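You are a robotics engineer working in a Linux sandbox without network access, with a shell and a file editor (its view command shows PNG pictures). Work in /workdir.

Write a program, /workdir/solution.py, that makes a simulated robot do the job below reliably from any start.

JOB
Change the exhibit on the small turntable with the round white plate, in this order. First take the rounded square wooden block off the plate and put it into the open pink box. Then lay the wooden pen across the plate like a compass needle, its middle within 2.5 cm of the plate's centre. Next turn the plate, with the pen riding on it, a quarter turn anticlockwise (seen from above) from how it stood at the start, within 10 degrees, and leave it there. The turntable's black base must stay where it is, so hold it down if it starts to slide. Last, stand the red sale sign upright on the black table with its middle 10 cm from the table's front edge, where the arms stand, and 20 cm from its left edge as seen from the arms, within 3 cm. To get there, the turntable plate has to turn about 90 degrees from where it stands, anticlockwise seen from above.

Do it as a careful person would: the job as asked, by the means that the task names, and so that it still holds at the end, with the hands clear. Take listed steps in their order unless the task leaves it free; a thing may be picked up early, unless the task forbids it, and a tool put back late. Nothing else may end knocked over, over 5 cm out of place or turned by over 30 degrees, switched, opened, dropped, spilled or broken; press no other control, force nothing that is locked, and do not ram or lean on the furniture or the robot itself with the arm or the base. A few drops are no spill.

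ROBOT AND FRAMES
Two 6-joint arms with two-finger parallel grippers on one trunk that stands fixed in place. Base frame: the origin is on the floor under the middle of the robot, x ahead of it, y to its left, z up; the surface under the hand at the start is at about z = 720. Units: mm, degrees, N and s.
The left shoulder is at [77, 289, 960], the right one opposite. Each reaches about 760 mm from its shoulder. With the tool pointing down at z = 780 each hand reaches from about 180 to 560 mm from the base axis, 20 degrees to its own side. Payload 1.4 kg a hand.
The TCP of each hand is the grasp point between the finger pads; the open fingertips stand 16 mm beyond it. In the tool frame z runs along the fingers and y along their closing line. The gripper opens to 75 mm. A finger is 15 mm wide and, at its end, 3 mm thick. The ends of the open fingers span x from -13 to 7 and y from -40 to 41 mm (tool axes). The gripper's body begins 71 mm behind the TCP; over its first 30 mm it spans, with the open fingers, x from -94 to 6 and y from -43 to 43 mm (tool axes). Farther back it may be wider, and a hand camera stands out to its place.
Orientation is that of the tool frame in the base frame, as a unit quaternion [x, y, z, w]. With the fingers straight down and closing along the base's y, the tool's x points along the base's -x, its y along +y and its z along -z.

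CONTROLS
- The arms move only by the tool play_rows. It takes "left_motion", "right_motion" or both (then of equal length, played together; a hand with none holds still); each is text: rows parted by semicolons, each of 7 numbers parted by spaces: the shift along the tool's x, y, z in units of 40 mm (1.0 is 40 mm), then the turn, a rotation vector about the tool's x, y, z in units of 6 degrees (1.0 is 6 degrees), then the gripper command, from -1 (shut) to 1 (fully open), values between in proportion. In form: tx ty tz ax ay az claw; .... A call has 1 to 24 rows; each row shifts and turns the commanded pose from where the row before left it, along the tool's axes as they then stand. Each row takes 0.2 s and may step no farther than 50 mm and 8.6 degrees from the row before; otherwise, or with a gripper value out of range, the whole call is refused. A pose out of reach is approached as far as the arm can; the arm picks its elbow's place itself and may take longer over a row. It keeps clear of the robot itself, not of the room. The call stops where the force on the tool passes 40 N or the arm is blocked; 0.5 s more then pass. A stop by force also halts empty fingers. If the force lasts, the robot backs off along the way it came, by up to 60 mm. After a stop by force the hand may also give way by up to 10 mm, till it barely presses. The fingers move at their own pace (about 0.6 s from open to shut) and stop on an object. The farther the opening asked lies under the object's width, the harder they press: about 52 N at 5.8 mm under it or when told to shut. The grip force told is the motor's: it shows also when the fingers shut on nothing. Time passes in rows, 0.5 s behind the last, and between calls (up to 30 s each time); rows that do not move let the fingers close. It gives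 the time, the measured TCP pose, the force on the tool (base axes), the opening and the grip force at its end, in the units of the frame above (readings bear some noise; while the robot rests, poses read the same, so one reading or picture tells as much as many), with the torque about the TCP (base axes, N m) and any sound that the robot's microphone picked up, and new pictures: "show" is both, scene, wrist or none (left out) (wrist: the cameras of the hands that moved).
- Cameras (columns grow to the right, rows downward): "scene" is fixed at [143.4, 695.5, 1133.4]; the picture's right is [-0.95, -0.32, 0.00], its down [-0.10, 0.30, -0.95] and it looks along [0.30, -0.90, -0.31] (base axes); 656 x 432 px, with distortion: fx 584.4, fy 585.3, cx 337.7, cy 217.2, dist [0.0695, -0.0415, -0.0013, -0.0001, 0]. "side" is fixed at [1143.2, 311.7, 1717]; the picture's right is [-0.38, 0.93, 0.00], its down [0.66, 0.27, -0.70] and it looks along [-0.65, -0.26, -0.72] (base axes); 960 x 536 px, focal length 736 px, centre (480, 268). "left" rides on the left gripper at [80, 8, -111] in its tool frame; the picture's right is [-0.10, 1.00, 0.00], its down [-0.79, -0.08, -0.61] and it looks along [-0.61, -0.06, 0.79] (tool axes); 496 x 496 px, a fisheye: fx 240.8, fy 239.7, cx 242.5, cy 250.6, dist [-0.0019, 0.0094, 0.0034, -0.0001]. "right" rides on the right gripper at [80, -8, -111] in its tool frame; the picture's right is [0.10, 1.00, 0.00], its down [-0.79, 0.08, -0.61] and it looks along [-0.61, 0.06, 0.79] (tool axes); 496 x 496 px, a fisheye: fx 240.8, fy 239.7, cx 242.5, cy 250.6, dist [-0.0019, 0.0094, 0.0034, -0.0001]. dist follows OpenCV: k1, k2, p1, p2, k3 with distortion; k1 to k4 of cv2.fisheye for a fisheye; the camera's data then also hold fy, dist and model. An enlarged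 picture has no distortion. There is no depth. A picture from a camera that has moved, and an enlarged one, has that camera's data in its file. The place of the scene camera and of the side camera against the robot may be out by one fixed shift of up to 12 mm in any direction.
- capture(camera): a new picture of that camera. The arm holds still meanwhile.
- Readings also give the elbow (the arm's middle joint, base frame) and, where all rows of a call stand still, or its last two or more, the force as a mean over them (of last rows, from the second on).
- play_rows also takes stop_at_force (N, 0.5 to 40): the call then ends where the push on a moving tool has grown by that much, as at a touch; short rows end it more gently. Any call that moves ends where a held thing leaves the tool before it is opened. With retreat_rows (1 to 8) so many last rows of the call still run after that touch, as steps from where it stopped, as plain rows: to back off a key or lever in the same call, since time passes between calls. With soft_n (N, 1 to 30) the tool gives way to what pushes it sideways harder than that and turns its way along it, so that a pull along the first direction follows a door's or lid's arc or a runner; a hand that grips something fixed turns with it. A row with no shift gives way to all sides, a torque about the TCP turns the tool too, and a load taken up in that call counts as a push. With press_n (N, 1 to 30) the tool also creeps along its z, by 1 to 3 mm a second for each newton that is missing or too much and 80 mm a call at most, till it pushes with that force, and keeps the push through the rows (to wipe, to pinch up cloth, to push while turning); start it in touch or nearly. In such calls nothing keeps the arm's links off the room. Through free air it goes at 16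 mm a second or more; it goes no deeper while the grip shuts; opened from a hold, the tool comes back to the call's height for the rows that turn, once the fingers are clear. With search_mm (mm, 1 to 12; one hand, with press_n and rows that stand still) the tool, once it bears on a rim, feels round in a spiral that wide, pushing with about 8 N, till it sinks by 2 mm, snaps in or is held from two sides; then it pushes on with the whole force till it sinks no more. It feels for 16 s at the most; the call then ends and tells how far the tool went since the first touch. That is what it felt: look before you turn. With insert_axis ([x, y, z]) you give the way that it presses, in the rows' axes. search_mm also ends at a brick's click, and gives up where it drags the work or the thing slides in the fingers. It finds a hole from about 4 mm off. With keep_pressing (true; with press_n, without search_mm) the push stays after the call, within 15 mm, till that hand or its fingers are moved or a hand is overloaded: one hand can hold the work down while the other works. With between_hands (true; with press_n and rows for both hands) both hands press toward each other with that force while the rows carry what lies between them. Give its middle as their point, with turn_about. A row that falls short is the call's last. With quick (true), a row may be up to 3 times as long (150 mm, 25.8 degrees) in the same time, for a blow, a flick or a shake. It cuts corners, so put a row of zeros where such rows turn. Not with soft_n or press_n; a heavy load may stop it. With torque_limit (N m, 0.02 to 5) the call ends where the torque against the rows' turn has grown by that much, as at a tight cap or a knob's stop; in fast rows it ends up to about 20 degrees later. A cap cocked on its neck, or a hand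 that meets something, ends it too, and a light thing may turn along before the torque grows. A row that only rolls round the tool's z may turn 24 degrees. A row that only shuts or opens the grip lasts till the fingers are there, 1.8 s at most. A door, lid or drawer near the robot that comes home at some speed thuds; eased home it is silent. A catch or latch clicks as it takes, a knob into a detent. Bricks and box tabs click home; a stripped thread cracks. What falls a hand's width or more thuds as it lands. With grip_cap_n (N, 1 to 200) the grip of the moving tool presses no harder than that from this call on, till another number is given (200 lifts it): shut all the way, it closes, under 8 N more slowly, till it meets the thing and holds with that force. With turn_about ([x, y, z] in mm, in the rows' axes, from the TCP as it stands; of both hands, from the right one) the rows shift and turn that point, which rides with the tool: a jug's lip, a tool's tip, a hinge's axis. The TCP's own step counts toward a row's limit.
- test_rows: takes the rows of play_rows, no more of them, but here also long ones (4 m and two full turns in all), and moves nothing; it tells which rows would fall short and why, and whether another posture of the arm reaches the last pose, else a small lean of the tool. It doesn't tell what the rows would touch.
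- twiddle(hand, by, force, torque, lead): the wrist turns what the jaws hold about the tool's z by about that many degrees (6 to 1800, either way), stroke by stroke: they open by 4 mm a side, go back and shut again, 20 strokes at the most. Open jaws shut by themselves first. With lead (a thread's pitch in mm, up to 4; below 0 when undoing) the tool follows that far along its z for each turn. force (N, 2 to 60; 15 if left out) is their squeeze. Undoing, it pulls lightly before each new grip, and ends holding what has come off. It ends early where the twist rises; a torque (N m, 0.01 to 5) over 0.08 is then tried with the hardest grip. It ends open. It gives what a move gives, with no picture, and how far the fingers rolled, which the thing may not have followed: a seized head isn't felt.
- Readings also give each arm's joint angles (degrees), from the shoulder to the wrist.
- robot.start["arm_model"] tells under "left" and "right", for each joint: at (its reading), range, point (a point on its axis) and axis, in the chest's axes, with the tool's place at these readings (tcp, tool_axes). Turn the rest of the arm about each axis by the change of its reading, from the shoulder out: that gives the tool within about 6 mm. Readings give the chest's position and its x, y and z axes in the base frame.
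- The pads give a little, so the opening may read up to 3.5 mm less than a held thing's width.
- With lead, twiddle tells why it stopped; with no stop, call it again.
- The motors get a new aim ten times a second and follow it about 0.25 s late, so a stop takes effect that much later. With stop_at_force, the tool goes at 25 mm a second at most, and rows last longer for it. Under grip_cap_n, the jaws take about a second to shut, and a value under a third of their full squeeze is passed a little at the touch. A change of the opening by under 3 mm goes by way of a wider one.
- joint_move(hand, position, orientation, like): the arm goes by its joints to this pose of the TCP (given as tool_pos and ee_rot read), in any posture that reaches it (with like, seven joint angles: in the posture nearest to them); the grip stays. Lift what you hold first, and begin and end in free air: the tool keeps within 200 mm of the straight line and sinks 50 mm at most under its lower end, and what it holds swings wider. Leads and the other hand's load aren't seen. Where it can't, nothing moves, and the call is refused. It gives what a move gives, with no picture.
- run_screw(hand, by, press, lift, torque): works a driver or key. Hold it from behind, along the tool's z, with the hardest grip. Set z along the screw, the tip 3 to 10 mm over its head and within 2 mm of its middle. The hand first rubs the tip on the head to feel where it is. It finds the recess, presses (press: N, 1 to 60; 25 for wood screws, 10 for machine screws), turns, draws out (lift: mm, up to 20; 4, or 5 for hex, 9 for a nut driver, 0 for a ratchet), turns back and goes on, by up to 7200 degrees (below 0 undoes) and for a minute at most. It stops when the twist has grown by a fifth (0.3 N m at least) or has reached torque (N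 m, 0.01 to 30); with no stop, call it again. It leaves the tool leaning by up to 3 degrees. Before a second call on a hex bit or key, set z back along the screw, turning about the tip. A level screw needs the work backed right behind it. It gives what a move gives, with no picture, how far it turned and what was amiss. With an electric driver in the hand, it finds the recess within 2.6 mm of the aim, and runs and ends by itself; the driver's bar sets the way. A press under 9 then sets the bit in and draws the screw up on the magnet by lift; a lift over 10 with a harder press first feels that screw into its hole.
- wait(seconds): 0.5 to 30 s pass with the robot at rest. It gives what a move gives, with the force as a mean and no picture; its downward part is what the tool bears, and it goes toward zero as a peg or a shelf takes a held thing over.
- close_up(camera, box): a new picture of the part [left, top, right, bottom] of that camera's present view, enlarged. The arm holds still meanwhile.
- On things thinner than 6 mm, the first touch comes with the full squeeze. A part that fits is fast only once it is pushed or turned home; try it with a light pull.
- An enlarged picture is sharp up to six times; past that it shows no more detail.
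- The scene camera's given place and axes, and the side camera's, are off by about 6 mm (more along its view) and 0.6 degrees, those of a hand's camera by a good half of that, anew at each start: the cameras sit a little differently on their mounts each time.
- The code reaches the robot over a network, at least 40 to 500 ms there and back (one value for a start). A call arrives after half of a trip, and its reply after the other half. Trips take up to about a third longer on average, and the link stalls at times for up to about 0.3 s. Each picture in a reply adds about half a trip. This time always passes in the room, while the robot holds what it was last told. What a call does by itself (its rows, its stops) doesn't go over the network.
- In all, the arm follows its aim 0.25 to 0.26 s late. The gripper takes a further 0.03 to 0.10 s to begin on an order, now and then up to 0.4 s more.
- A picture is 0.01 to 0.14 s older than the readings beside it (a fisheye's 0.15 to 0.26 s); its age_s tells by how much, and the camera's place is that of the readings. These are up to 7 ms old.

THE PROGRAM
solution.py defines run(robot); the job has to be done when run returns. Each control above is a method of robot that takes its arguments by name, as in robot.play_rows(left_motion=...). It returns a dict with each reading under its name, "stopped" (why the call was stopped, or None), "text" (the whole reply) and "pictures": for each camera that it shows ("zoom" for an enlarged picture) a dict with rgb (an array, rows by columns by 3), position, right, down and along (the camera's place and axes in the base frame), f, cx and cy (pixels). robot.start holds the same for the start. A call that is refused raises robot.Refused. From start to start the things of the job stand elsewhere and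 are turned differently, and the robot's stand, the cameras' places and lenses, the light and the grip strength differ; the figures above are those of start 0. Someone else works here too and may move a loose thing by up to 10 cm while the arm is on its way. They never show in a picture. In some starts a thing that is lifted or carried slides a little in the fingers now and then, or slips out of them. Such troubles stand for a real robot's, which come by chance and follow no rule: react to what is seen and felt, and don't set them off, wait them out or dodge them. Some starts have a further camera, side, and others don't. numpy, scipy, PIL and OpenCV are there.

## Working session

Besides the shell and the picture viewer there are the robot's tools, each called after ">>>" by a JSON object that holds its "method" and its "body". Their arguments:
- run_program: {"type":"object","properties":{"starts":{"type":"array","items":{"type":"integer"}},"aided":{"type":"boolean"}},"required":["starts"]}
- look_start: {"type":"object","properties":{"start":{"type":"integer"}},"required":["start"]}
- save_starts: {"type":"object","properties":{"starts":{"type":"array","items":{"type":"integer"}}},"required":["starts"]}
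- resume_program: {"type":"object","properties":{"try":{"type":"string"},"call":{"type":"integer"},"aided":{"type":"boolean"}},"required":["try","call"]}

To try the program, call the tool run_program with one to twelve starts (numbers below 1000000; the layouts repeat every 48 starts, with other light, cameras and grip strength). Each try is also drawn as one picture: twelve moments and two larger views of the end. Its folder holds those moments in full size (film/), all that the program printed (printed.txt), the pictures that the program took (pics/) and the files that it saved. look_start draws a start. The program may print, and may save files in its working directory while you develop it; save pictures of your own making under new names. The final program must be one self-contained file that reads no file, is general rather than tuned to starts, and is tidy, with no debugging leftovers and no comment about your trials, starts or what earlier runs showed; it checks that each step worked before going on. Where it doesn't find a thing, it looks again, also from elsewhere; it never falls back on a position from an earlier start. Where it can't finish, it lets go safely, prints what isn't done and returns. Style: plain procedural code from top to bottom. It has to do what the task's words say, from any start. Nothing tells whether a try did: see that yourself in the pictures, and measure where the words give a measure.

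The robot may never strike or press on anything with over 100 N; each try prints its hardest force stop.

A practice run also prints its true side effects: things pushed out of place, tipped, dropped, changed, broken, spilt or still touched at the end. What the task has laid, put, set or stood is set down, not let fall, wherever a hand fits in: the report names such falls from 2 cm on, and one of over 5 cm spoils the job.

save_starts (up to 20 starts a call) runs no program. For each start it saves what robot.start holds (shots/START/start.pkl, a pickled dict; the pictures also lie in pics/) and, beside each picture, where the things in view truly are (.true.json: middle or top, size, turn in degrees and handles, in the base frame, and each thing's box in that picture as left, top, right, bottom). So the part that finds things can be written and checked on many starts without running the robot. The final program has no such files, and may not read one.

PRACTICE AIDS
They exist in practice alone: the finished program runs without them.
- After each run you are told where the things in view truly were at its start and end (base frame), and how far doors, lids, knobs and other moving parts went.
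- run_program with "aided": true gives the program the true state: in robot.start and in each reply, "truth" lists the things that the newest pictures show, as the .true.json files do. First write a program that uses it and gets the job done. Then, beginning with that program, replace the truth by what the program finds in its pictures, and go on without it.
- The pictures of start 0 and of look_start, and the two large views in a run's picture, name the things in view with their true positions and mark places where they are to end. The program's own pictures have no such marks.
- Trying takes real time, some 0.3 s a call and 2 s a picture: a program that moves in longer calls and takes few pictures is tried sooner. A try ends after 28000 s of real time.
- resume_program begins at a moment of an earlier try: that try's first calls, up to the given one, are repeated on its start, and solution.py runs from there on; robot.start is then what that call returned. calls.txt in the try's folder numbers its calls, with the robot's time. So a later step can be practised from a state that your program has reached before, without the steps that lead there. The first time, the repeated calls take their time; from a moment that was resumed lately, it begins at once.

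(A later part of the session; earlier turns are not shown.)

```bash
cd /workdir && cat src/c_arm.py
```

```text
# ---------------------------------------------------------------- arms

SHOULDERS = {"left": (60, 300, 960), "right": (60, -300, 960)}
UPPER_ARM, FOREARM, WRIST = 264.0, 252.2, 74.0
WRIST_TO_TOOL = np.array([44.0, 0.0, 166.4])
JOINT_RANGES = np.array([(-140, 140), (-88, 118), (-12, 161), (-74, 102), (-88, 88), (-118, 118)])
FINGERTIP = np.array([3.0, 0.0, 16.0])
OPEN = 75.0


def pointing(place, yaw, pitch):
    """The hand at a place, heading along yaw, with its fingers raised by pitch from straight down."""
    return frame(place, yaw, 180 - pitch)


def new_arm(name, readings):
    """level and white: see new_view.  lag: how far each joint trails its command.  load and hold: the thing in the
    fingers and its pose in the tool frame."""
    arm = SimpleNamespace(name=name, shoulder=np.array(SHOULDERS[name], float), level=np.array([-4.0, 0.0, 0.0]),
                          white=np.ones(3), lag=np.zeros(6), opening=OPEN, load=None, hold=None)
    note(arm, readings)
    return arm


def note(arm, readings):
    arm.tool = frame(readings[arm.name + "_tool_pos"])
    arm.tool[:3, :3] = Rotation.from_quat(readings[arm.name + "_ee_rot"]).as_matrix()
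    arm.gap = readings[arm.name + "_finger_gap"]
    arm.upthrust = readings[arm.name + "_wrist_force"][2]


def hand_of(arm):
    return levelled(arm.tool, arm.level)


def joints_for(arm, tool):
    """The joint angles for a pose of the tool, and how much of the arm's reach is to spare there."""
    wrist = carried(tool, -WRIST_TO_TOOL) - arm.shoulder
    turn = heading(wrist)
    fingers = tool[:3, 2] @ frame(yaw=turn)[:3, :3]
    lean, swing = heading(fingers[[2, 0]]) % 360, -np.degrees(np.arcsin(np.clip(fingers[1], -1, 1)))
    roll = yaw_of(inverse(frame(yaw=turn, pitch=lean, roll=swing)) @ tool)
    end = np.array([wrist[2], np.hypot(*wrist[:2]) - 20]) - WRIST * toward(lean)[:2]
    cosine = (end @ end - UPPER_ARM ** 2 - FOREARM ** 2) / (2 * UPPER_ARM * FOREARM)
    elbow = np.degrees(np.arccos(np.clip(cosine, -1, 1)))
    shoulder = heading(end) - heading(UPPER_ARM * toward(0) + FOREARM * toward(elbow))
    joints = np.array([turn, shoulder, elbow, lean - shoulder - elbow, swing, roll])
    return joints, UPPER_ARM + FOREARM - np.linalg.norm(end)


def links(arm, joints):
    """The frames of the forearm, the wrist and the tool."""
    turn, shoulder, elbow, bend, swing, roll = joints
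    upper_arm = frame(arm.shoulder, yaw=turn) @ frame((20, 0, 0), pitch=shoulder)
    forearm = upper_arm @ frame((0, 0, UPPER_ARM), pitch=elbow)
    wrist = forearm @ frame((0, 0, FOREARM), pitch=bend)
    return forearm, wrist, wrist @ frame((0, 0, WRIST), roll=swing) @ frame(yaw=roll) @ frame(WRIST_TO_TOOL)


def between(start, end, stride, turn=6.0):
    """Evenly spaced poses after the start, on the straight way to the end."""
    step = np.r_[end[:3, 3] - start[:3, 3], untwist(end @ inverse(start))[3:]]
    count = int(max(np.linalg.norm(step[:3]) / stride, np.linalg.norm(step[3:]) / turn)) + 1
    return [nudged(start, step * k / count) for k in range(1, count + 1)]


def play(robot, arm, steps, openings):
    rows = [" ".join(f"{value:.4f}" for value in (*step[:3] / 40, *step[3:] / 6, 2 * opening / OPEN - 1))
            for step, opening in zip(steps, openings)]
    arm.opening = openings[-1]
    for first in range(0, len(rows), 24):
        reply = robot.play_rows(**{arm.name + "_motion": "; ".join(rows[first:first + 24])})
        note(arm, reply)
        if reply["stopped"]:
            arm.lag = np.zeros(6)
            raise Setback(f"the {arm.name} arm was stopped: {reply['stopped']}")


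def follow(robot, arm, tools, opening):
    """Lead the tool through poses as it reads them.  Each joint is sent ahead by what friction makes it trail."""
    joints = joints_for(arm, arm.tool)[0]
    command, steps = links(arm, joints + arm.lag)[2], []
    for tool in tools:
        before, joints = joints, joints_for(arm, tool)[0]
        friction = np.array([0.18, 0.1 + apart(tool, frame(arm.shoulder)) / 850, 0.42, 0.3, 0.3, 0.25])
        arm.lag = np.clip(arm.lag + 4 * (joints - before), -friction, friction)
        for pose in between(command, links(arm, joints + arm.lag)[2], 45, 8):
            steps.append(untwist(inverse(command) @ pose))
            command = pose
    steps.append(np.zeros(6))
    play(robot, arm, steps, np.linspace(arm.opening, opening, len(steps) + 1)[1:])


def move(robot, arm, goals, stride=30.0, corrections=0, opening=None):
    """Take the hand through true poses in straight lines, by strides of so many mm."""
    tools = [arm.tool]
    for goal in goals:
        tools += between(tools[-1], levelled(goal, -arm.level), stride)
    follow(robot, arm, tools[1:], arm.opening if opening is None else opening)
    for _ in range(corrections):
        if np.linalg.norm(arm.tool[:3, 3] - tools[-1][:3, 3]) > 2:
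            follow(robot, arm, between(arm.tool, tools[-1], stride), arm.opening)


def grip(robot, arm, opening):
    play(robot, arm, np.zeros((3, 6)), [opening] * 3)


# ---------------------------------------------------------------- planning

def solid(corners):
    return np.unique(ConvexHull(corners).equations.round(4), axis=0)


FINGERS = {side: solid(finger_points(0, side)) for side in (1, -1)}
GRIPPER = [solid(lattice((6, -94), (-50, 50), (-58, -110))), solid(lattice((-8, -80), (-38, 38), (-110, -200))),
           solid(lattice((66, 108), (-28, 28), (-100, -144)))]
FOREARM_LINK = solid(lattice((-35, 35), (-35, 35), (0, FOREARM)))
WRIST_LINK = solid(lattice((-40, 40), (-42, 42), (-38, WRIST + 35)))
ROBOT_BEAM = lattice((130, 170), range(-420, 421, 15), (820, 850, 880))
IMPOSSIBLE = 100.0


def obstacles(places, without=()):
    return np.vstack([ROBOT_BEAM] + [carried(places[thing.name], thing.bulk) for thing in THINGS
                                     if thing.name in places and thing.name not in without])


def awkwardness(arm, hand, cloud, opening, hold=None):
    """A cost that grows as the arm nears its limits, or as it or its load nears a cloud of points."""
    joints, spare = joints_for(arm, hand)
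    margin = np.minimum(joints - JOINT_RANGES[:, 0], JOINT_RANGES[:, 1] - joints).min()
    cost = max(0, 1.15 - spare / 17) ** 2 + max(0, 1.15 - margin / 12) ** 2
    if cost > 4:
        return IMPOSSIBLE * cost
    forearm, wrist, _ = links(arm, joints)
    parts = [(forearm, FOREARM_LINK, 30), (wrist, WRIST_LINK, 30)] + [(hand, part, 25) for part in GRIPPER]
    parts += [(hand @ frame((0, side * opening / 2, 0)), FINGERS[side], 15) for side in FINGERS]
    if hold is not None:
        parts.append((hand @ hold, solid(arm.load.bulk), 25))
    shortfall = max(1.15 - (carried(inverse(pose), cloud) @ faces[:, :3].T + faces[:, 3]).max(axis=1).min() / room
                    for pose, faces, room in parts)
    return IMPOSSIBLE * (cost + max(0, shortfall) ** 2)


def option(cost, hands, opening, hold=None, **details):
    """A way to do something: what it costs in itself, and the poses that the hand has to take for it."""
    return SimpleNamespace(cost=cost, hands=hands, opening=opening, hold=hold, **details)


def cheapest(arm, options, cloud, limit=IMPOSSIBLE):
    """The best option that is possible, with its awkwardness added to its cost, or None."""
    best = None
    for candidate in sorted(options, key=lambda one: one.cost):
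        bound, worst = min(limit, best.cost - candidate.cost if best else np.inf), 0.0
        for hand in candidate.hands:
            if worst < bound:
                worst = max(worst, awkwardness(arm, hand, cloud, candidate.opening, candidate.hold))
        if worst < bound:
            candidate.cost += worst
            best = candidate
    return best


def needed(plan, purpose):
    if plan is None:
        raise Setback(f"the arm has no clear way to {purpose}")
    return plan


def raised(pose, height):
    """The pose, no lower than this height."""
    return shifted(pose, UP * max(0, height - pose[2, 3]))


def swing(arm, start, goal):
    """Poses on the way that turns all joints evenly."""
    return [links(arm, joints)[2] for joints in np.linspace(joints_for(arm, start)[0], joints_for(arm, goal)[0], 7)]


def along(start, corners):
    return [pose for one, other in zip([start] + corners, corners) for pose in between(one, other, 20, 10)]


def route(places, arm, start, goal):
    """The corners of a clear way for the hand: straight if it can be, else over or round what is in between.  A load
    is kept low where it can be."""
    climb = 0.8 if arm.load else 0.12
    ways = [(0, [goal])]
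    for rise in 0, 30, 60, 100, 140, 180:
        ends = [raised(pose, min(start[2, 3], goal[2, 3]) + rise) for pose in (start, goal)]
        ways += [(1 + climb * rise, ends + [goal]), (10 + climb * rise, swing(arm, *ends) + [goal])]
    straight = between(start, goal, 2, 2)
    for distance, angle, rise in product((30, 60, 100, 140), range(0, 360, 45), (0, 30, 70)):
        detour = shifted(straight[len(straight) // 2], distance * toward(angle) + rise * UP)
        ways.append((distance / 10 + 3 * climb * rise, [detour, goal]))
    for leeway in 12, 30, 60:
        options = [option(cost, [hand for hand in along(start, corners) if distance_between(hand, start) > leeway],
                          max(arm.gap, arm.opening), arm.hold, corners=corners) for cost, corners in ways]
        way = cheapest(arm, options, obstacles(places), IMPOSSIBLE + leeway - 10)
        if way:
            return way.corners
    raise Setback(f"the {arm.name} arm has no clear way")


def travel(robot, places, arm, goal, corrections=0):
    move(robot, arm, route(places, arm, hand_of(arm), goal), 25 if arm.load else 35, corrections)
    if distance_between(hand_of(arm), goal) > 40:
        raise Setback(f"the {arm.name} arm doesn't get where it is sent")
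```

```bash
cd /workdir && cat src/d_job.py
```

```text
# ---------------------------------------------------------------- looking for things

PARKED = {"left": pointing((320, 310, 980), 0, 15), "right": pointing((320, -310, 980), 0, 15)}
LOOKOUTS = {
    "left": [pointing((335, 220, 980), 0, 3), pointing((380, 150, 990), 0, 50), pointing((340, 90, 985), -20, 8),
             pointing((420, 230, 985), -25, 30), pointing((330, 270, 980), 10, 3), pointing((430, 40, 990), -10, 55)],
    "right": [pointing((340, -260, 950), 0, 8), pointing((380, -370, 980), 0, 12), pointing((350, -140, 960), 25, 12),
              pointing((420, -250, 985), -10, 30), pointing((290, -340, 950), -20, 3)],
}


def look(robot, places, arm, things=()):
    """Take a picture with the hand's camera, level it by the plate and look for things in it.  The view's "found"
    names those that it shows.  Where the plate seems to have shifted, the table under it has too."""
    view = new_view(robot.capture(camera=arm.name)["pictures"][arm.name], arm.tool, arm.gap, arm.level, arm.white)
    if arm.load:
        find_in_hand(view, arm)
    earlier = dict(places)
    view.found = [thing.name for thing in (PLATE, *things) if spot(view, places, thing)]
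    if "plate" in view.found:
        arm.white = colour_cast(view, places)
        if "plate" in earlier and "table" in earlier and "table" not in view.found:
            places["table"] = shifted(places["table"], (places["plate"] - earlier["plate"])[:3, 3])
    arm.level = view.level
    return view


def find_in_hand(view, arm):
    """Bring the load's pose in the fingers up to date, and blank it out of the view.  It counts as having slid down or
    swung only where that fits the picture plainly better."""
    hand, doubt = hand_of(arm), view.doubt
    view.doubt = np.eye(3) * 1e-4
    best = fit(view, arm.load, hand @ arm.hold, (10, 3, 0, 0, 0, 3))
    freedom = (6, 3, 6, 0, 0, 3) if arm.load is SIGN else (6, 3, 6, 3, 10, 3)
    slid = max((fit(view, arm.load, shifted(hand @ arm.hold, -drop * UP), freedom) for drop in (0, 9, 18, 27)),
               key=lambda one: one.quality)
    if slid.quality > best.quality + 0.1:
        best = slid
    if best.quality > 0.6:
        arm.hold = inverse(hand) @ best.pose
    view.doubt = doubt
    hide(view, inverse(view.mount) @ arm.hold, np.vstack(arm.load.parts))


def locate(robot, places, arm, thing, also=(), usable=lambda: True):
    """Look for a thing from where the hand is, then from one lookout after the other, until it is seen at a place
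    that is usable."""
    for lookout in [None] + LOOKOUTS[arm.name]:
        if lookout is not None:
            travel(robot, places, arm, lookout)
        if thing.name in look(robot, places, arm, (*also, thing)).found and usable():
            return
    raise Setback(f"the {thing.name} isn't to be seen, or not within reach")


def park(robot, places, arm):
    if distance_between(hand_of(arm), PARKED[arm.name]) > 30:
        travel(robot, places, arm, PARKED[arm.name])


def take_over(robot, places, arms, name):
    """The arm of that name, once the other one is out of its way."""
    park(robot, places, arms["left" if name == "right" else "right"])
    return arms[name]


def find(robot, places, arms, thing, first, usable=lambda: True):
    """Look for a thing with one arm and, failing that, with the other."""
    second = "left" if first == "right" else "right"
    try:
        locate(robot, places, take_over(robot, places, arms, first), thing, usable=usable)
    except Setback:
        locate(robot, places, take_over(robot, places, arms, second), thing, usable=usable)


# ---------------------------------------------------------------- taking things and setting them down

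# arm: the usual one.  pitch: the hand's best pitch; with the block it leans back far enough to stay over the box.
# lift and rise: how high the thing is lifted, and brought over its place.  leg: how far the hand goes between looks.
# depth: how far the hand feels its way down; the light box would be dragged along if it were pressed on.
HANDLING = {"block": SimpleNamespace(arm="right", pitch=35, lift=35, rise=75, leg=600, depth=15),
            "pen": SimpleNamespace(arm="left", pitch=25, lift=40, rise=30, leg=600, depth=30),
            "sign": SimpleNamespace(arm="left", pitch=15, lift=22, rise=22, leg=130, depth=50)}


def destination(places, arm, thing):
    """Where a thing is to stand, and the heading that it should have there."""
    if thing is BLOCK:
        return np.r_[places["box"][:2, 3], BOX_FLOOR_Z], heading(places["box"][:3, 3] - arm.shoulder) / 2
    if thing is PEN:
        return places["plate"][:3, 3], heading(places["plate"][:3, 3] - SHOULDERS["left"])
    return carried(places["table"], (100, -200, 0)), yaw_of(places["table"]) + 90


def plan_set_down(places, arm, thing, hold, lie, chosen=None):
    """The hand's best pose for standing a thing at its place, and the pose above it.  It keeps close to an earlier
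    choice."""
    place, best_yaw = destination(places, arm, thing)
    options = []
    for turn in range(-180, 180, 5):
        hand = frame(place, best_yaw + turn) @ lie.pose @ inverse(hold)
        cost = abs(wrapped(turn, 180)) / 2 + (60 if thing is SIGN and abs(turn) > 90 else 0)
        if chosen:
            cost = abs(wrapped(turn - chosen.turn)) * 4
        options.append(option(cost, [hand, shifted(hand, HANDLING[thing.name].rise * UP)], 45, turn=turn))
    return cheapest(arm, options, obstacles(places, without=[thing.name, "box"]))


def backed(hand, back, rise):
    return shifted(hand, rise * UP - back * hand[:3, 2])


def pinches(point, yaw, width, pitch):
    """Ways to pinch the block or the pen with the fingertips at a point.  From "hover" the hand takes a last look,
    then it goes by "approach" to "start" and shuts at "end"."""
    hand = pointing(point, yaw, pitch) @ frame(-FINGERTIP)
    hover = backed(hand, 25, 50)
    for cost, room in (0, 44), (4, 31), (15, 18):
        yield option(cost, [hand, hover], min(width + room, OPEN), hover=hover, approach=[shifted(hand, 25 * UP)],
                     start=hand, end=hand, shove=np.zeros(3))


def board_grasps(point, length_yaw, width, pitch):
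    """Ways to take the sign by its board.  A far sign can only be reached askew: the hand then goes a little to the
    side, and comes back while the fingers shut and swing the board in between them, which shoves it forward.  The last
    look is always taken from one side, since the board's edge alone tells little."""
    for skew in range(-55, 56, 5):
        yaw, sine = length_yaw + skew, np.sin(np.radians(skew))
        end = pointing(point - 10 * np.sin(np.radians(pitch)) * toward(yaw), yaw, pitch)
        start = shifted(end, 25 * sine * toward(yaw + 90))
        approach = [backed(start, 75, 30), backed(start, 55, 10)]
        shove = 50 * (1 - np.cos(np.radians(skew))) * toward(yaw)
        for aside in (165 * sine - 85, 165 * sine + 85) if abs(skew) < 30 else [0]:
            hover = shifted(approach[0], aside * toward(yaw + 90))
            yield option(1.2 * abs(skew) + abs(aside) / 15, [start, shifted(end, 22 * UP), hover], OPEN, hover=hover,
                         approach=approach, start=start, end=end, shove=shove)


def hold_in(hand, pose):
    """A thing's pose in the tool frame, once the shutting fingers have brought it into line."""
    turn = wrapped(heading(hand[:3, 1]) - 90 - yaw_of(pose), 180)
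    return inverse(hand) @ nudged(pose, np.r_[0, 0, 0, 0, 0, turn])


def plan_grasp(places, arm, thing, blind=()):
    """The best grasp from which the thing can also be set down at its place, or None.  It shuns the blind poses, from
    which the thing couldn't be made out."""
    pose = places[thing.name]
    lie = rest_of(thing, pose)
    point = carried(footprint(thing, pose), lie.grip)
    options = []
    for pitch, side in product(range(0, 86 if thing is SIGN else 46, 5), (0, 180)):
        grasps = list((board_grasps if thing is SIGN else pinches)(point, yaw_of(pose) + side, lie.width, pitch))
        delivery = plan_set_down(places, arm, thing, hold_in(grasps[0].end, pose), lie)
        for grasp in grasps if delivery else []:
            grasp.cost += 0.6 * abs(pitch - HANDLING[thing.name].pitch) + delivery.cost
            grasp.cost += min(distance_between(grasp.hover, hand_of(arm)) / 6, 10)
            grasp.cost += sum(max(0, 80 - distance_between(grasp.hover, hand)) for hand in blind)
            options.append(grasp)
    return cheapest(arm, options, obstacles(places, without=[thing.name]))


def best_arm(places, arms, thing):
    """The name of the arm that takes a thing to its place with most ease, or None."""
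    plans = {name: plan_grasp(places, arm, thing) for name, arm in arms.items()}
    costs = {name: plan.cost + (0 if name == HANDLING[thing.name].arm else 40 if thing is not SIGN else 300)
             for name, plan in plans.items() if plan}
    return min(costs, key=costs.get, default=None)


def advance(robot, places, arm, goal, leg):
    """Go one leg of the way to a goal."""
    way = along(hand_of(arm), route(places, arm, hand_of(arm), goal))
    gone = np.cumsum([np.linalg.norm(one[:3, 3] - other[:3, 3]) for one, other in zip([hand_of(arm)] + way, way)])
    way = way if gone[-1] < 1.25 * leg else way[:np.searchsorted(gone, leg) + 1]
    move(robot, arm, way, 25, 1)
    if distance_between(hand_of(arm), way[-1]) > 40:
        raise Setback(f"the {arm.name} arm doesn't get where it is sent")


def pick_up(robot, places, arm, thing):
    """Go to a thing, see that it is still there, take it and lift it clear."""
    if arm.opening < OPEN:
        grip(robot, arm, OPEN)
    seen, blind = False, []
    for _ in range(14):
        grasp = needed(plan_grasp(places, arm, thing, blind), f"the {thing.name}")
        if seen and distance_between(grasp.hover, hand_of(arm)) < 35:
            break
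        advance(robot, places, arm, grasp.hover, HANDLING[thing.name].leg)
        seen = thing.name in look(robot, places, arm, [thing]).found
        if not seen and distance_between(grasp.hover, hand_of(arm)) < 45:
            blind.append(grasp.hover)
            locate(robot, places, arm, thing)
    else:
        raise Setback(f"the {thing.name} doesn't stay in one place")
    move(robot, arm, grasp.approach, 20, 1, grasp.opening)
    move(robot, arm, [grasp.start], 10)
    if thing is SIGN:
        move(robot, arm, [grasp.end], 2, opening=6)
    grip(robot, arm, 0)
    if abs(arm.gap - rest_of(thing, places[thing.name]).width - 2) > 5.5:
        raise Setback(f"the fingers missed the {thing.name}")
    arm.load, arm.hold = thing, hold_in(hand_of(arm), shifted(places.pop(thing.name), grasp.shove))
    move(robot, arm, [shifted(hand_of(arm), HANDLING[thing.name].lift * UP)], 10, 1)


def check_hold(arm):
    if arm.gap < 3:
        raise Setback(f"the {arm.load.name} slipped out of the fingers")


def carry(robot, places, arm):
    """Bring the load over its place, leg by leg, and give the hand's pose for setting it down."""
    thing, plan = arm.load, None
    for _ in range(14):
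        check_hold(arm)
        view = look(robot, places, arm, [BOX] if thing is BLOCK else [])
        lie = rest_of(thing, hand_of(arm) @ arm.hold)
        plan = needed(plan_set_down(places, arm, thing, arm.hold, lie, plan), f"the place for the {thing.name}")
        hand, hover = plan.hands
        if distance_between(hover, hand_of(arm)) > 25:
            advance(robot, places, arm, hover, HANDLING[thing.name].leg)
        elif thing is BLOCK and "box" not in view.found:
            locate(robot, places, arm, BOX)
        else:
            return hand
    raise Setback(f"the {thing.name} doesn't get to its place")


def lower(robot, arm, hand, depth):
    """Lower the hand over a pose by short steps, until it falls behind its command and is felt to bear on something."""
    top = hand_of(arm)[2, 3]
    for sent in np.arange(5, depth + 5, 5):
        move(robot, arm, [shifted(hand, (hand_of(arm)[2, 3] - 5 - hand[2, 3]) * UP)])
        if sent - (top - hand_of(arm)[2, 3]) + arm.upthrust > 9.5:
            return


def set_down(robot, places, arm, hand):
    """Lower the load until it stands, let it settle between the slackened fingers, open them and draw back."""
    thing = arm.load
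    move(robot, arm, [shifted(hand, 14 * UP)], 15, 1)
    lower(robot, arm, hand, HANDLING[thing.name].depth)
    check_hold(arm)
    places[thing.name] = hand @ arm.hold
    arm.load = arm.hold = None
    grip(robot, arm, arm.gap + 6)
    move(robot, arm, [shifted(hand_of(arm), 6 * UP)], 2, opening=OPEN if thing is SIGN else arm.gap + 24)
    move(robot, arm, [backed(hand_of(arm), 10, 70)], 15)


def transfer(robot, places, arms, thing):
    """Find a thing and take it to its place.  Gives the arm that did it."""
    find(robot, places, arms, thing, HANDLING[thing.name].arm, usable=lambda: best_arm(places, arms, thing))
    arm = take_over(robot, places, arms, best_arm(places, arms, thing))
    pick_up(robot, places, arm, thing)
    set_down(robot, places, arm, carry(robot, places, arm))
    return arm


def let_go(robot, places, arm):
    """After a setback: lower whatever is still held onto what is under it, open the hand and lift it clear."""
    if arm.load:
        thing, pose = arm.load, hand_of(arm) @ arm.hold
        fall = max(0, carried(pose, thing.bulk)[:, 2].min() - ground(places, thing, pose[:3, 3]))
        places[thing.name] = standing(places, thing, pose)
        arm.load = arm.hold = None
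        if arm.gap > 3:
            with suppress(Setback):
                lower(robot, arm, hand_of(arm), fall + 15)
    if hand_of(arm)[2, 3] < 930:
        with suppress(Setback):
            grip(robot, arm, OPEN if hand_of(arm)[2, 3] > 830 else np.clip(arm.gap + 30, arm.opening, OPEN))
            move(robot, arm, [backed(hand_of(arm), 10, 70)], 15)


# ---------------------------------------------------------------- the plate

LETTERING_RADII = np.arange(66, 90, 0.5)


def plate_viewpoint(places, arm):
    """A pose from which the hand's camera sees the whole plate below the fingers."""
    centre = places["plate"][:3, 3]
    options = [option(pitch, [pointing(centre, heading(centre - arm.shoulder), pitch) @ frame((-55, 0, -120))], OPEN)
               for pitch in range(25, 51, 5)]
    return needed(cheapest(arm, options, obstacles(places)), "a view of the plate").hands[0]


def read_plate(robot, places, arm, viewpoint, things=()):
    """A close view of the plate.  Its "lettering" is the print on the plate's border, unrolled by half degrees."""
    travel(robot, places, arm, viewpoint, 1)
    view = look(robot, places, arm, things)
    if "plate" not in view.found:
        raise Setback("the plate isn't to be seen")
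    rings = np.array([at_height(circle(radius, 720), 0) for radius in LETTERING_RADII]) + places["plate"][:3, 3]
    border = np.clip(pixels(view, to_camera(view), rings[-1]), 0, np.array(view.free.shape[::-1]) - 1)
    box = [int(value) for value in (*border.min(axis=0), *border.max(axis=0))]
    picture = robot.close_up(camera=arm.name, box=box)["pictures"]["zoom"]
    close = new_view(picture, arm.tool, arm.gap, arm.level, arm.white)
    spots = pixels(close, to_camera(close), rings)
    grey = gaussian_filter(sampled(close.colours["grey"], spots), 1, mode=("nearest", "wrap"))
    paper = grey_closing(grey, size=(11, 9), mode=("nearest", "wrap"))
    wood = gaussian_filter(sampled(close.colours["wood"], spots), 1.5, mode=("nearest", "wrap"))
    covered = (wood > np.median(wood) + 0.35) | (paper < 0.6 * np.median(paper)) | ~in_sight(close, spots)
    ink = np.minimum(1 - grey / paper, 0.15) * ~grey_dilation(covered, size=(9, 11), mode=("nearest", "wrap"))
    view.lettering = gaussian_filter(ink, 0.8, mode="wrap") - gaussian_filter(ink, (2, 8), mode="wrap")
    return view


def lettering_turn(before, after):
    """By how much the print has turned from one close view to another, or None where no good match stands out."""
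    turns = np.arange(-90, 270, 0.5)
    columns = np.argmax(gaussian_filter1d((before ** 2).sum(axis=0), 20, mode="wrap")) + np.arange(-50, 51)
    word = unit(before[4:-4, columns % 720].ravel())
    match = np.array([max(word @ unit(after[row:row + len(before) - 8, (columns + round(2 * turn)) % 720].ravel())
                          for row in range(9)) for turn in turns])
    best = np.argmax(match)
    rival = match[np.abs(wrapped(turns - turns[best])) > 4].max()
    return turns[best] if match[best] > max(0.5, 1.4 * rival) else None


def inspect_exhibit(robot, places, arms, plate):
    """See how far the pen lies from the plate's middle, and bring the plate's turn and its base's slide up to date.
    The turn is followed by the pen that rides on the plate, and set right by the print where that can be made out."""
    view = read_plate(robot, places, take_over(robot, places, arms, "left"), plate.viewpoint, [PEN])
    pen_yaw = yaw_of(places["pen"]) if "pen" in view.found else None
    if pen_yaw is not None and plate.pen_yaw is not None:
        plate.turned += wrapped(pen_yaw - plate.pen_yaw - plate.pushed / 2, 180) + plate.pushed / 2
    by_print = lettering_turn(plate.lettering, view.lettering)
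    if by_print is not None:
        plate.turned = by_print
    plate.pen_yaw, plate.pushed, plate.slid = pen_yaw, 0.0, apart(places["plate"], plate.home)
    plate.pen_off = np.inf if pen_yaw is None else apart(footprint(PEN, places["pen"]), places["plate"])


def push_plate_round(robot, places, arm, angle, press):
    """Turn the plate with the shut fingertips laid on it beside the pen, pressed on by so many mm."""
    centre = places["plate"][:3, 3]
    inward = heading(arm.shoulder - centre)

    def tips_at(bearing, pitch, height=0.0):
        return pointing(centre + 70 * toward(bearing) + height * UP, inward + 180, pitch) @ frame(-FINGERTIP)

    options = []
    for offset in range(-170, 181, 10):
        first = inward + offset - angle
        if abs(np.sin(np.radians(first - yaw_of(places["pen"])))) > 0.6:
            for pitch in 20, 30, 40:
                hands = [tips_at(first + angle * k / 3, pitch, 5) for k in range(4)]
                options.append(option(abs(offset) / 5 + pitch / 5, hands, 0, first=first, pitch=pitch))
    stroke = needed(cheapest(arm, options, obstacles(places, without=["plate", "pen"])), "the plate")
    grip(robot, arm, 0)
    travel(robot, places, arm, tips_at(stroke.first, stroke.pitch, 60))
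    move(robot, arm, [tips_at(stroke.first, stroke.pitch, 6)], 12, 1)
    touched = heading(carried(hand_of(arm), FINGERTIP) - centre)
    move(robot, arm, [shifted(hand_of(arm), -(6 + press) * UP)], 4)
    for _ in range(3):
        tips = carried(hand_of(arm), FINGERTIP) - centre
        left = wrapped(touched + angle - heading(tips))
        if abs(left) > 1.5:
            bearings = np.linspace(0, left, int(abs(left) / 6) + 2)[1:] + heading(tips)
            move(robot, arm, [tips_at(bearing, stroke.pitch, tips[2]) for bearing in bearings])
    move(robot, arm, [shifted(hand_of(arm), (press + 70) * UP)], 8)


# ---------------------------------------------------------------- the steps

def survey(robot, places, arms, plate):
    """Find what stands on the table, and note how the plate stands before anything is touched."""
    left, right = arms["left"], arms["right"]
    travel(robot, places, right, LOOKOUTS["right"][0])
    look(robot, places, right, [BOX])
    park(robot, places, right)
    for lookout in LOOKOUTS["left"][:2]:
        travel(robot, places, left, lookout)
        look(robot, places, left, [thing for thing in (TABLE, PEN, SIGN) if thing.name not in places])
    for thing in PLATE, SIGN, TABLE:
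        if thing.name not in places:
            find(robot, places, arms, thing, "left")
    plate.viewpoint = plate_viewpoint(places, take_over(robot, places, arms, "left"))
    plate.lettering = read_plate(robot, places, left, plate.viewpoint, [BLOCK]).lettering
    plate.home = places["plate"]


def box_the_block(robot, places, arms, plate):
    if "box" not in places:
        find(robot, places, arms, BOX, "right")
    arm = transfer(robot, places, arms, BLOCK)
    locate(robot, places, arm, BLOCK, also=[BOX])
    if (np.abs(carried(inverse(places["box"]), places["block"][:3, 3])[:2]) > (75, 35)).any():
        raise Setback("the block isn't in the box")


def lay_the_pen(robot, places, arms, plate):
    plate.pen_yaw = None
    transfer(robot, places, arms, PEN)
    inspect_exhibit(robot, places, arms, plate)
    if plate.pen_off > 14:
        raise Setback("the pen isn't in the middle of the plate")


def turn_the_plate(robot, places, arms, plate, tolerance=4):
    """Turn the plate stroke by stroke.  The fingertips press harder where they slip or where the base begins to slide,
    which holds it down."""
    press = 7.0
    for _ in range(8):
        before, slid, pushed = plate.turned, plate.slid, plate.pushed
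        inspect_exhibit(robot, places, arms, plate)
        if plate.pen_off > 20:
            lay_the_pen(robot, places, arms, plate)
        if abs(plate.turned - 90) < tolerance:
            return
        if pushed and (wrapped(plate.turned - before) / pushed < 0.4 or plate.slid > slid + 5):
            press = min(press + 4, 19)
        plate.pushed = wrapped(90 - plate.turned)
        push_plate_round(robot, places, arms["left"], plate.pushed, press)
    raise Setback("the plate doesn't come round to a quarter turn")


def stand_the_sign(robot, places, arms, plate):
    transfer(robot, places, arms, SIGN)
    arm = take_over(robot, places, arms, "left")
    travel(robot, places, arm, pointing(destination(places, arm, SIGN)[0] + (30, 30, 265), 0, 3))
    grip(robot, arm, 0)
    locate(robot, places, arm, SIGN, also=[TABLE])
    place, yaw = destination(places, arm, SIGN)
    if apart(places["sign"], frame(place)) > 14 or abs(wrapped(yaw_of(places["sign"]) - yaw, 180)) > 25:
        raise Setback("the sign isn't at its place")


def check_the_exhibit(robot, places, arms, plate):
    turn_the_plate(robot, places, arms, plate, tolerance=8)


def clear_hands(robot, places, arms):
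    for arm in sorted(arms.values(), key=lambda one: -distance_between(hand_of(one), PARKED[one.name])):
        let_go(robot, places, arm)
        with suppress(Setback):
            park(robot, places, arm)


def attempt(robot, places, arms, plate, step):
    """Try a step until it has worked, a few times at the most."""
    for _ in range(5):
        try:
            step(robot, places, arms, plate)
            return True
        except (Setback, robot.Refused) as setback:
            print("setback:", setback)
            clear_hands(robot, places, arms)
    return False


def run(robot):
    arms = {name: new_arm(name, robot.start) for name in SHOULDERS}
    places = {}
    plate = SimpleNamespace(turned=0.0, pushed=0.0, slid=0.0, pen_yaw=None)
    steps = [survey, box_the_block, lay_the_pen, turn_the_plate, stand_the_sign, check_the_exhibit]
    while steps and attempt(robot, places, arms, plate, steps[0]):
        steps.pop(0)
    clear_hands(robot, places, arms)
    print("not done: " + ", ".join(step.__name__.replace("_", " ") for step in steps) if steps else "done")
```

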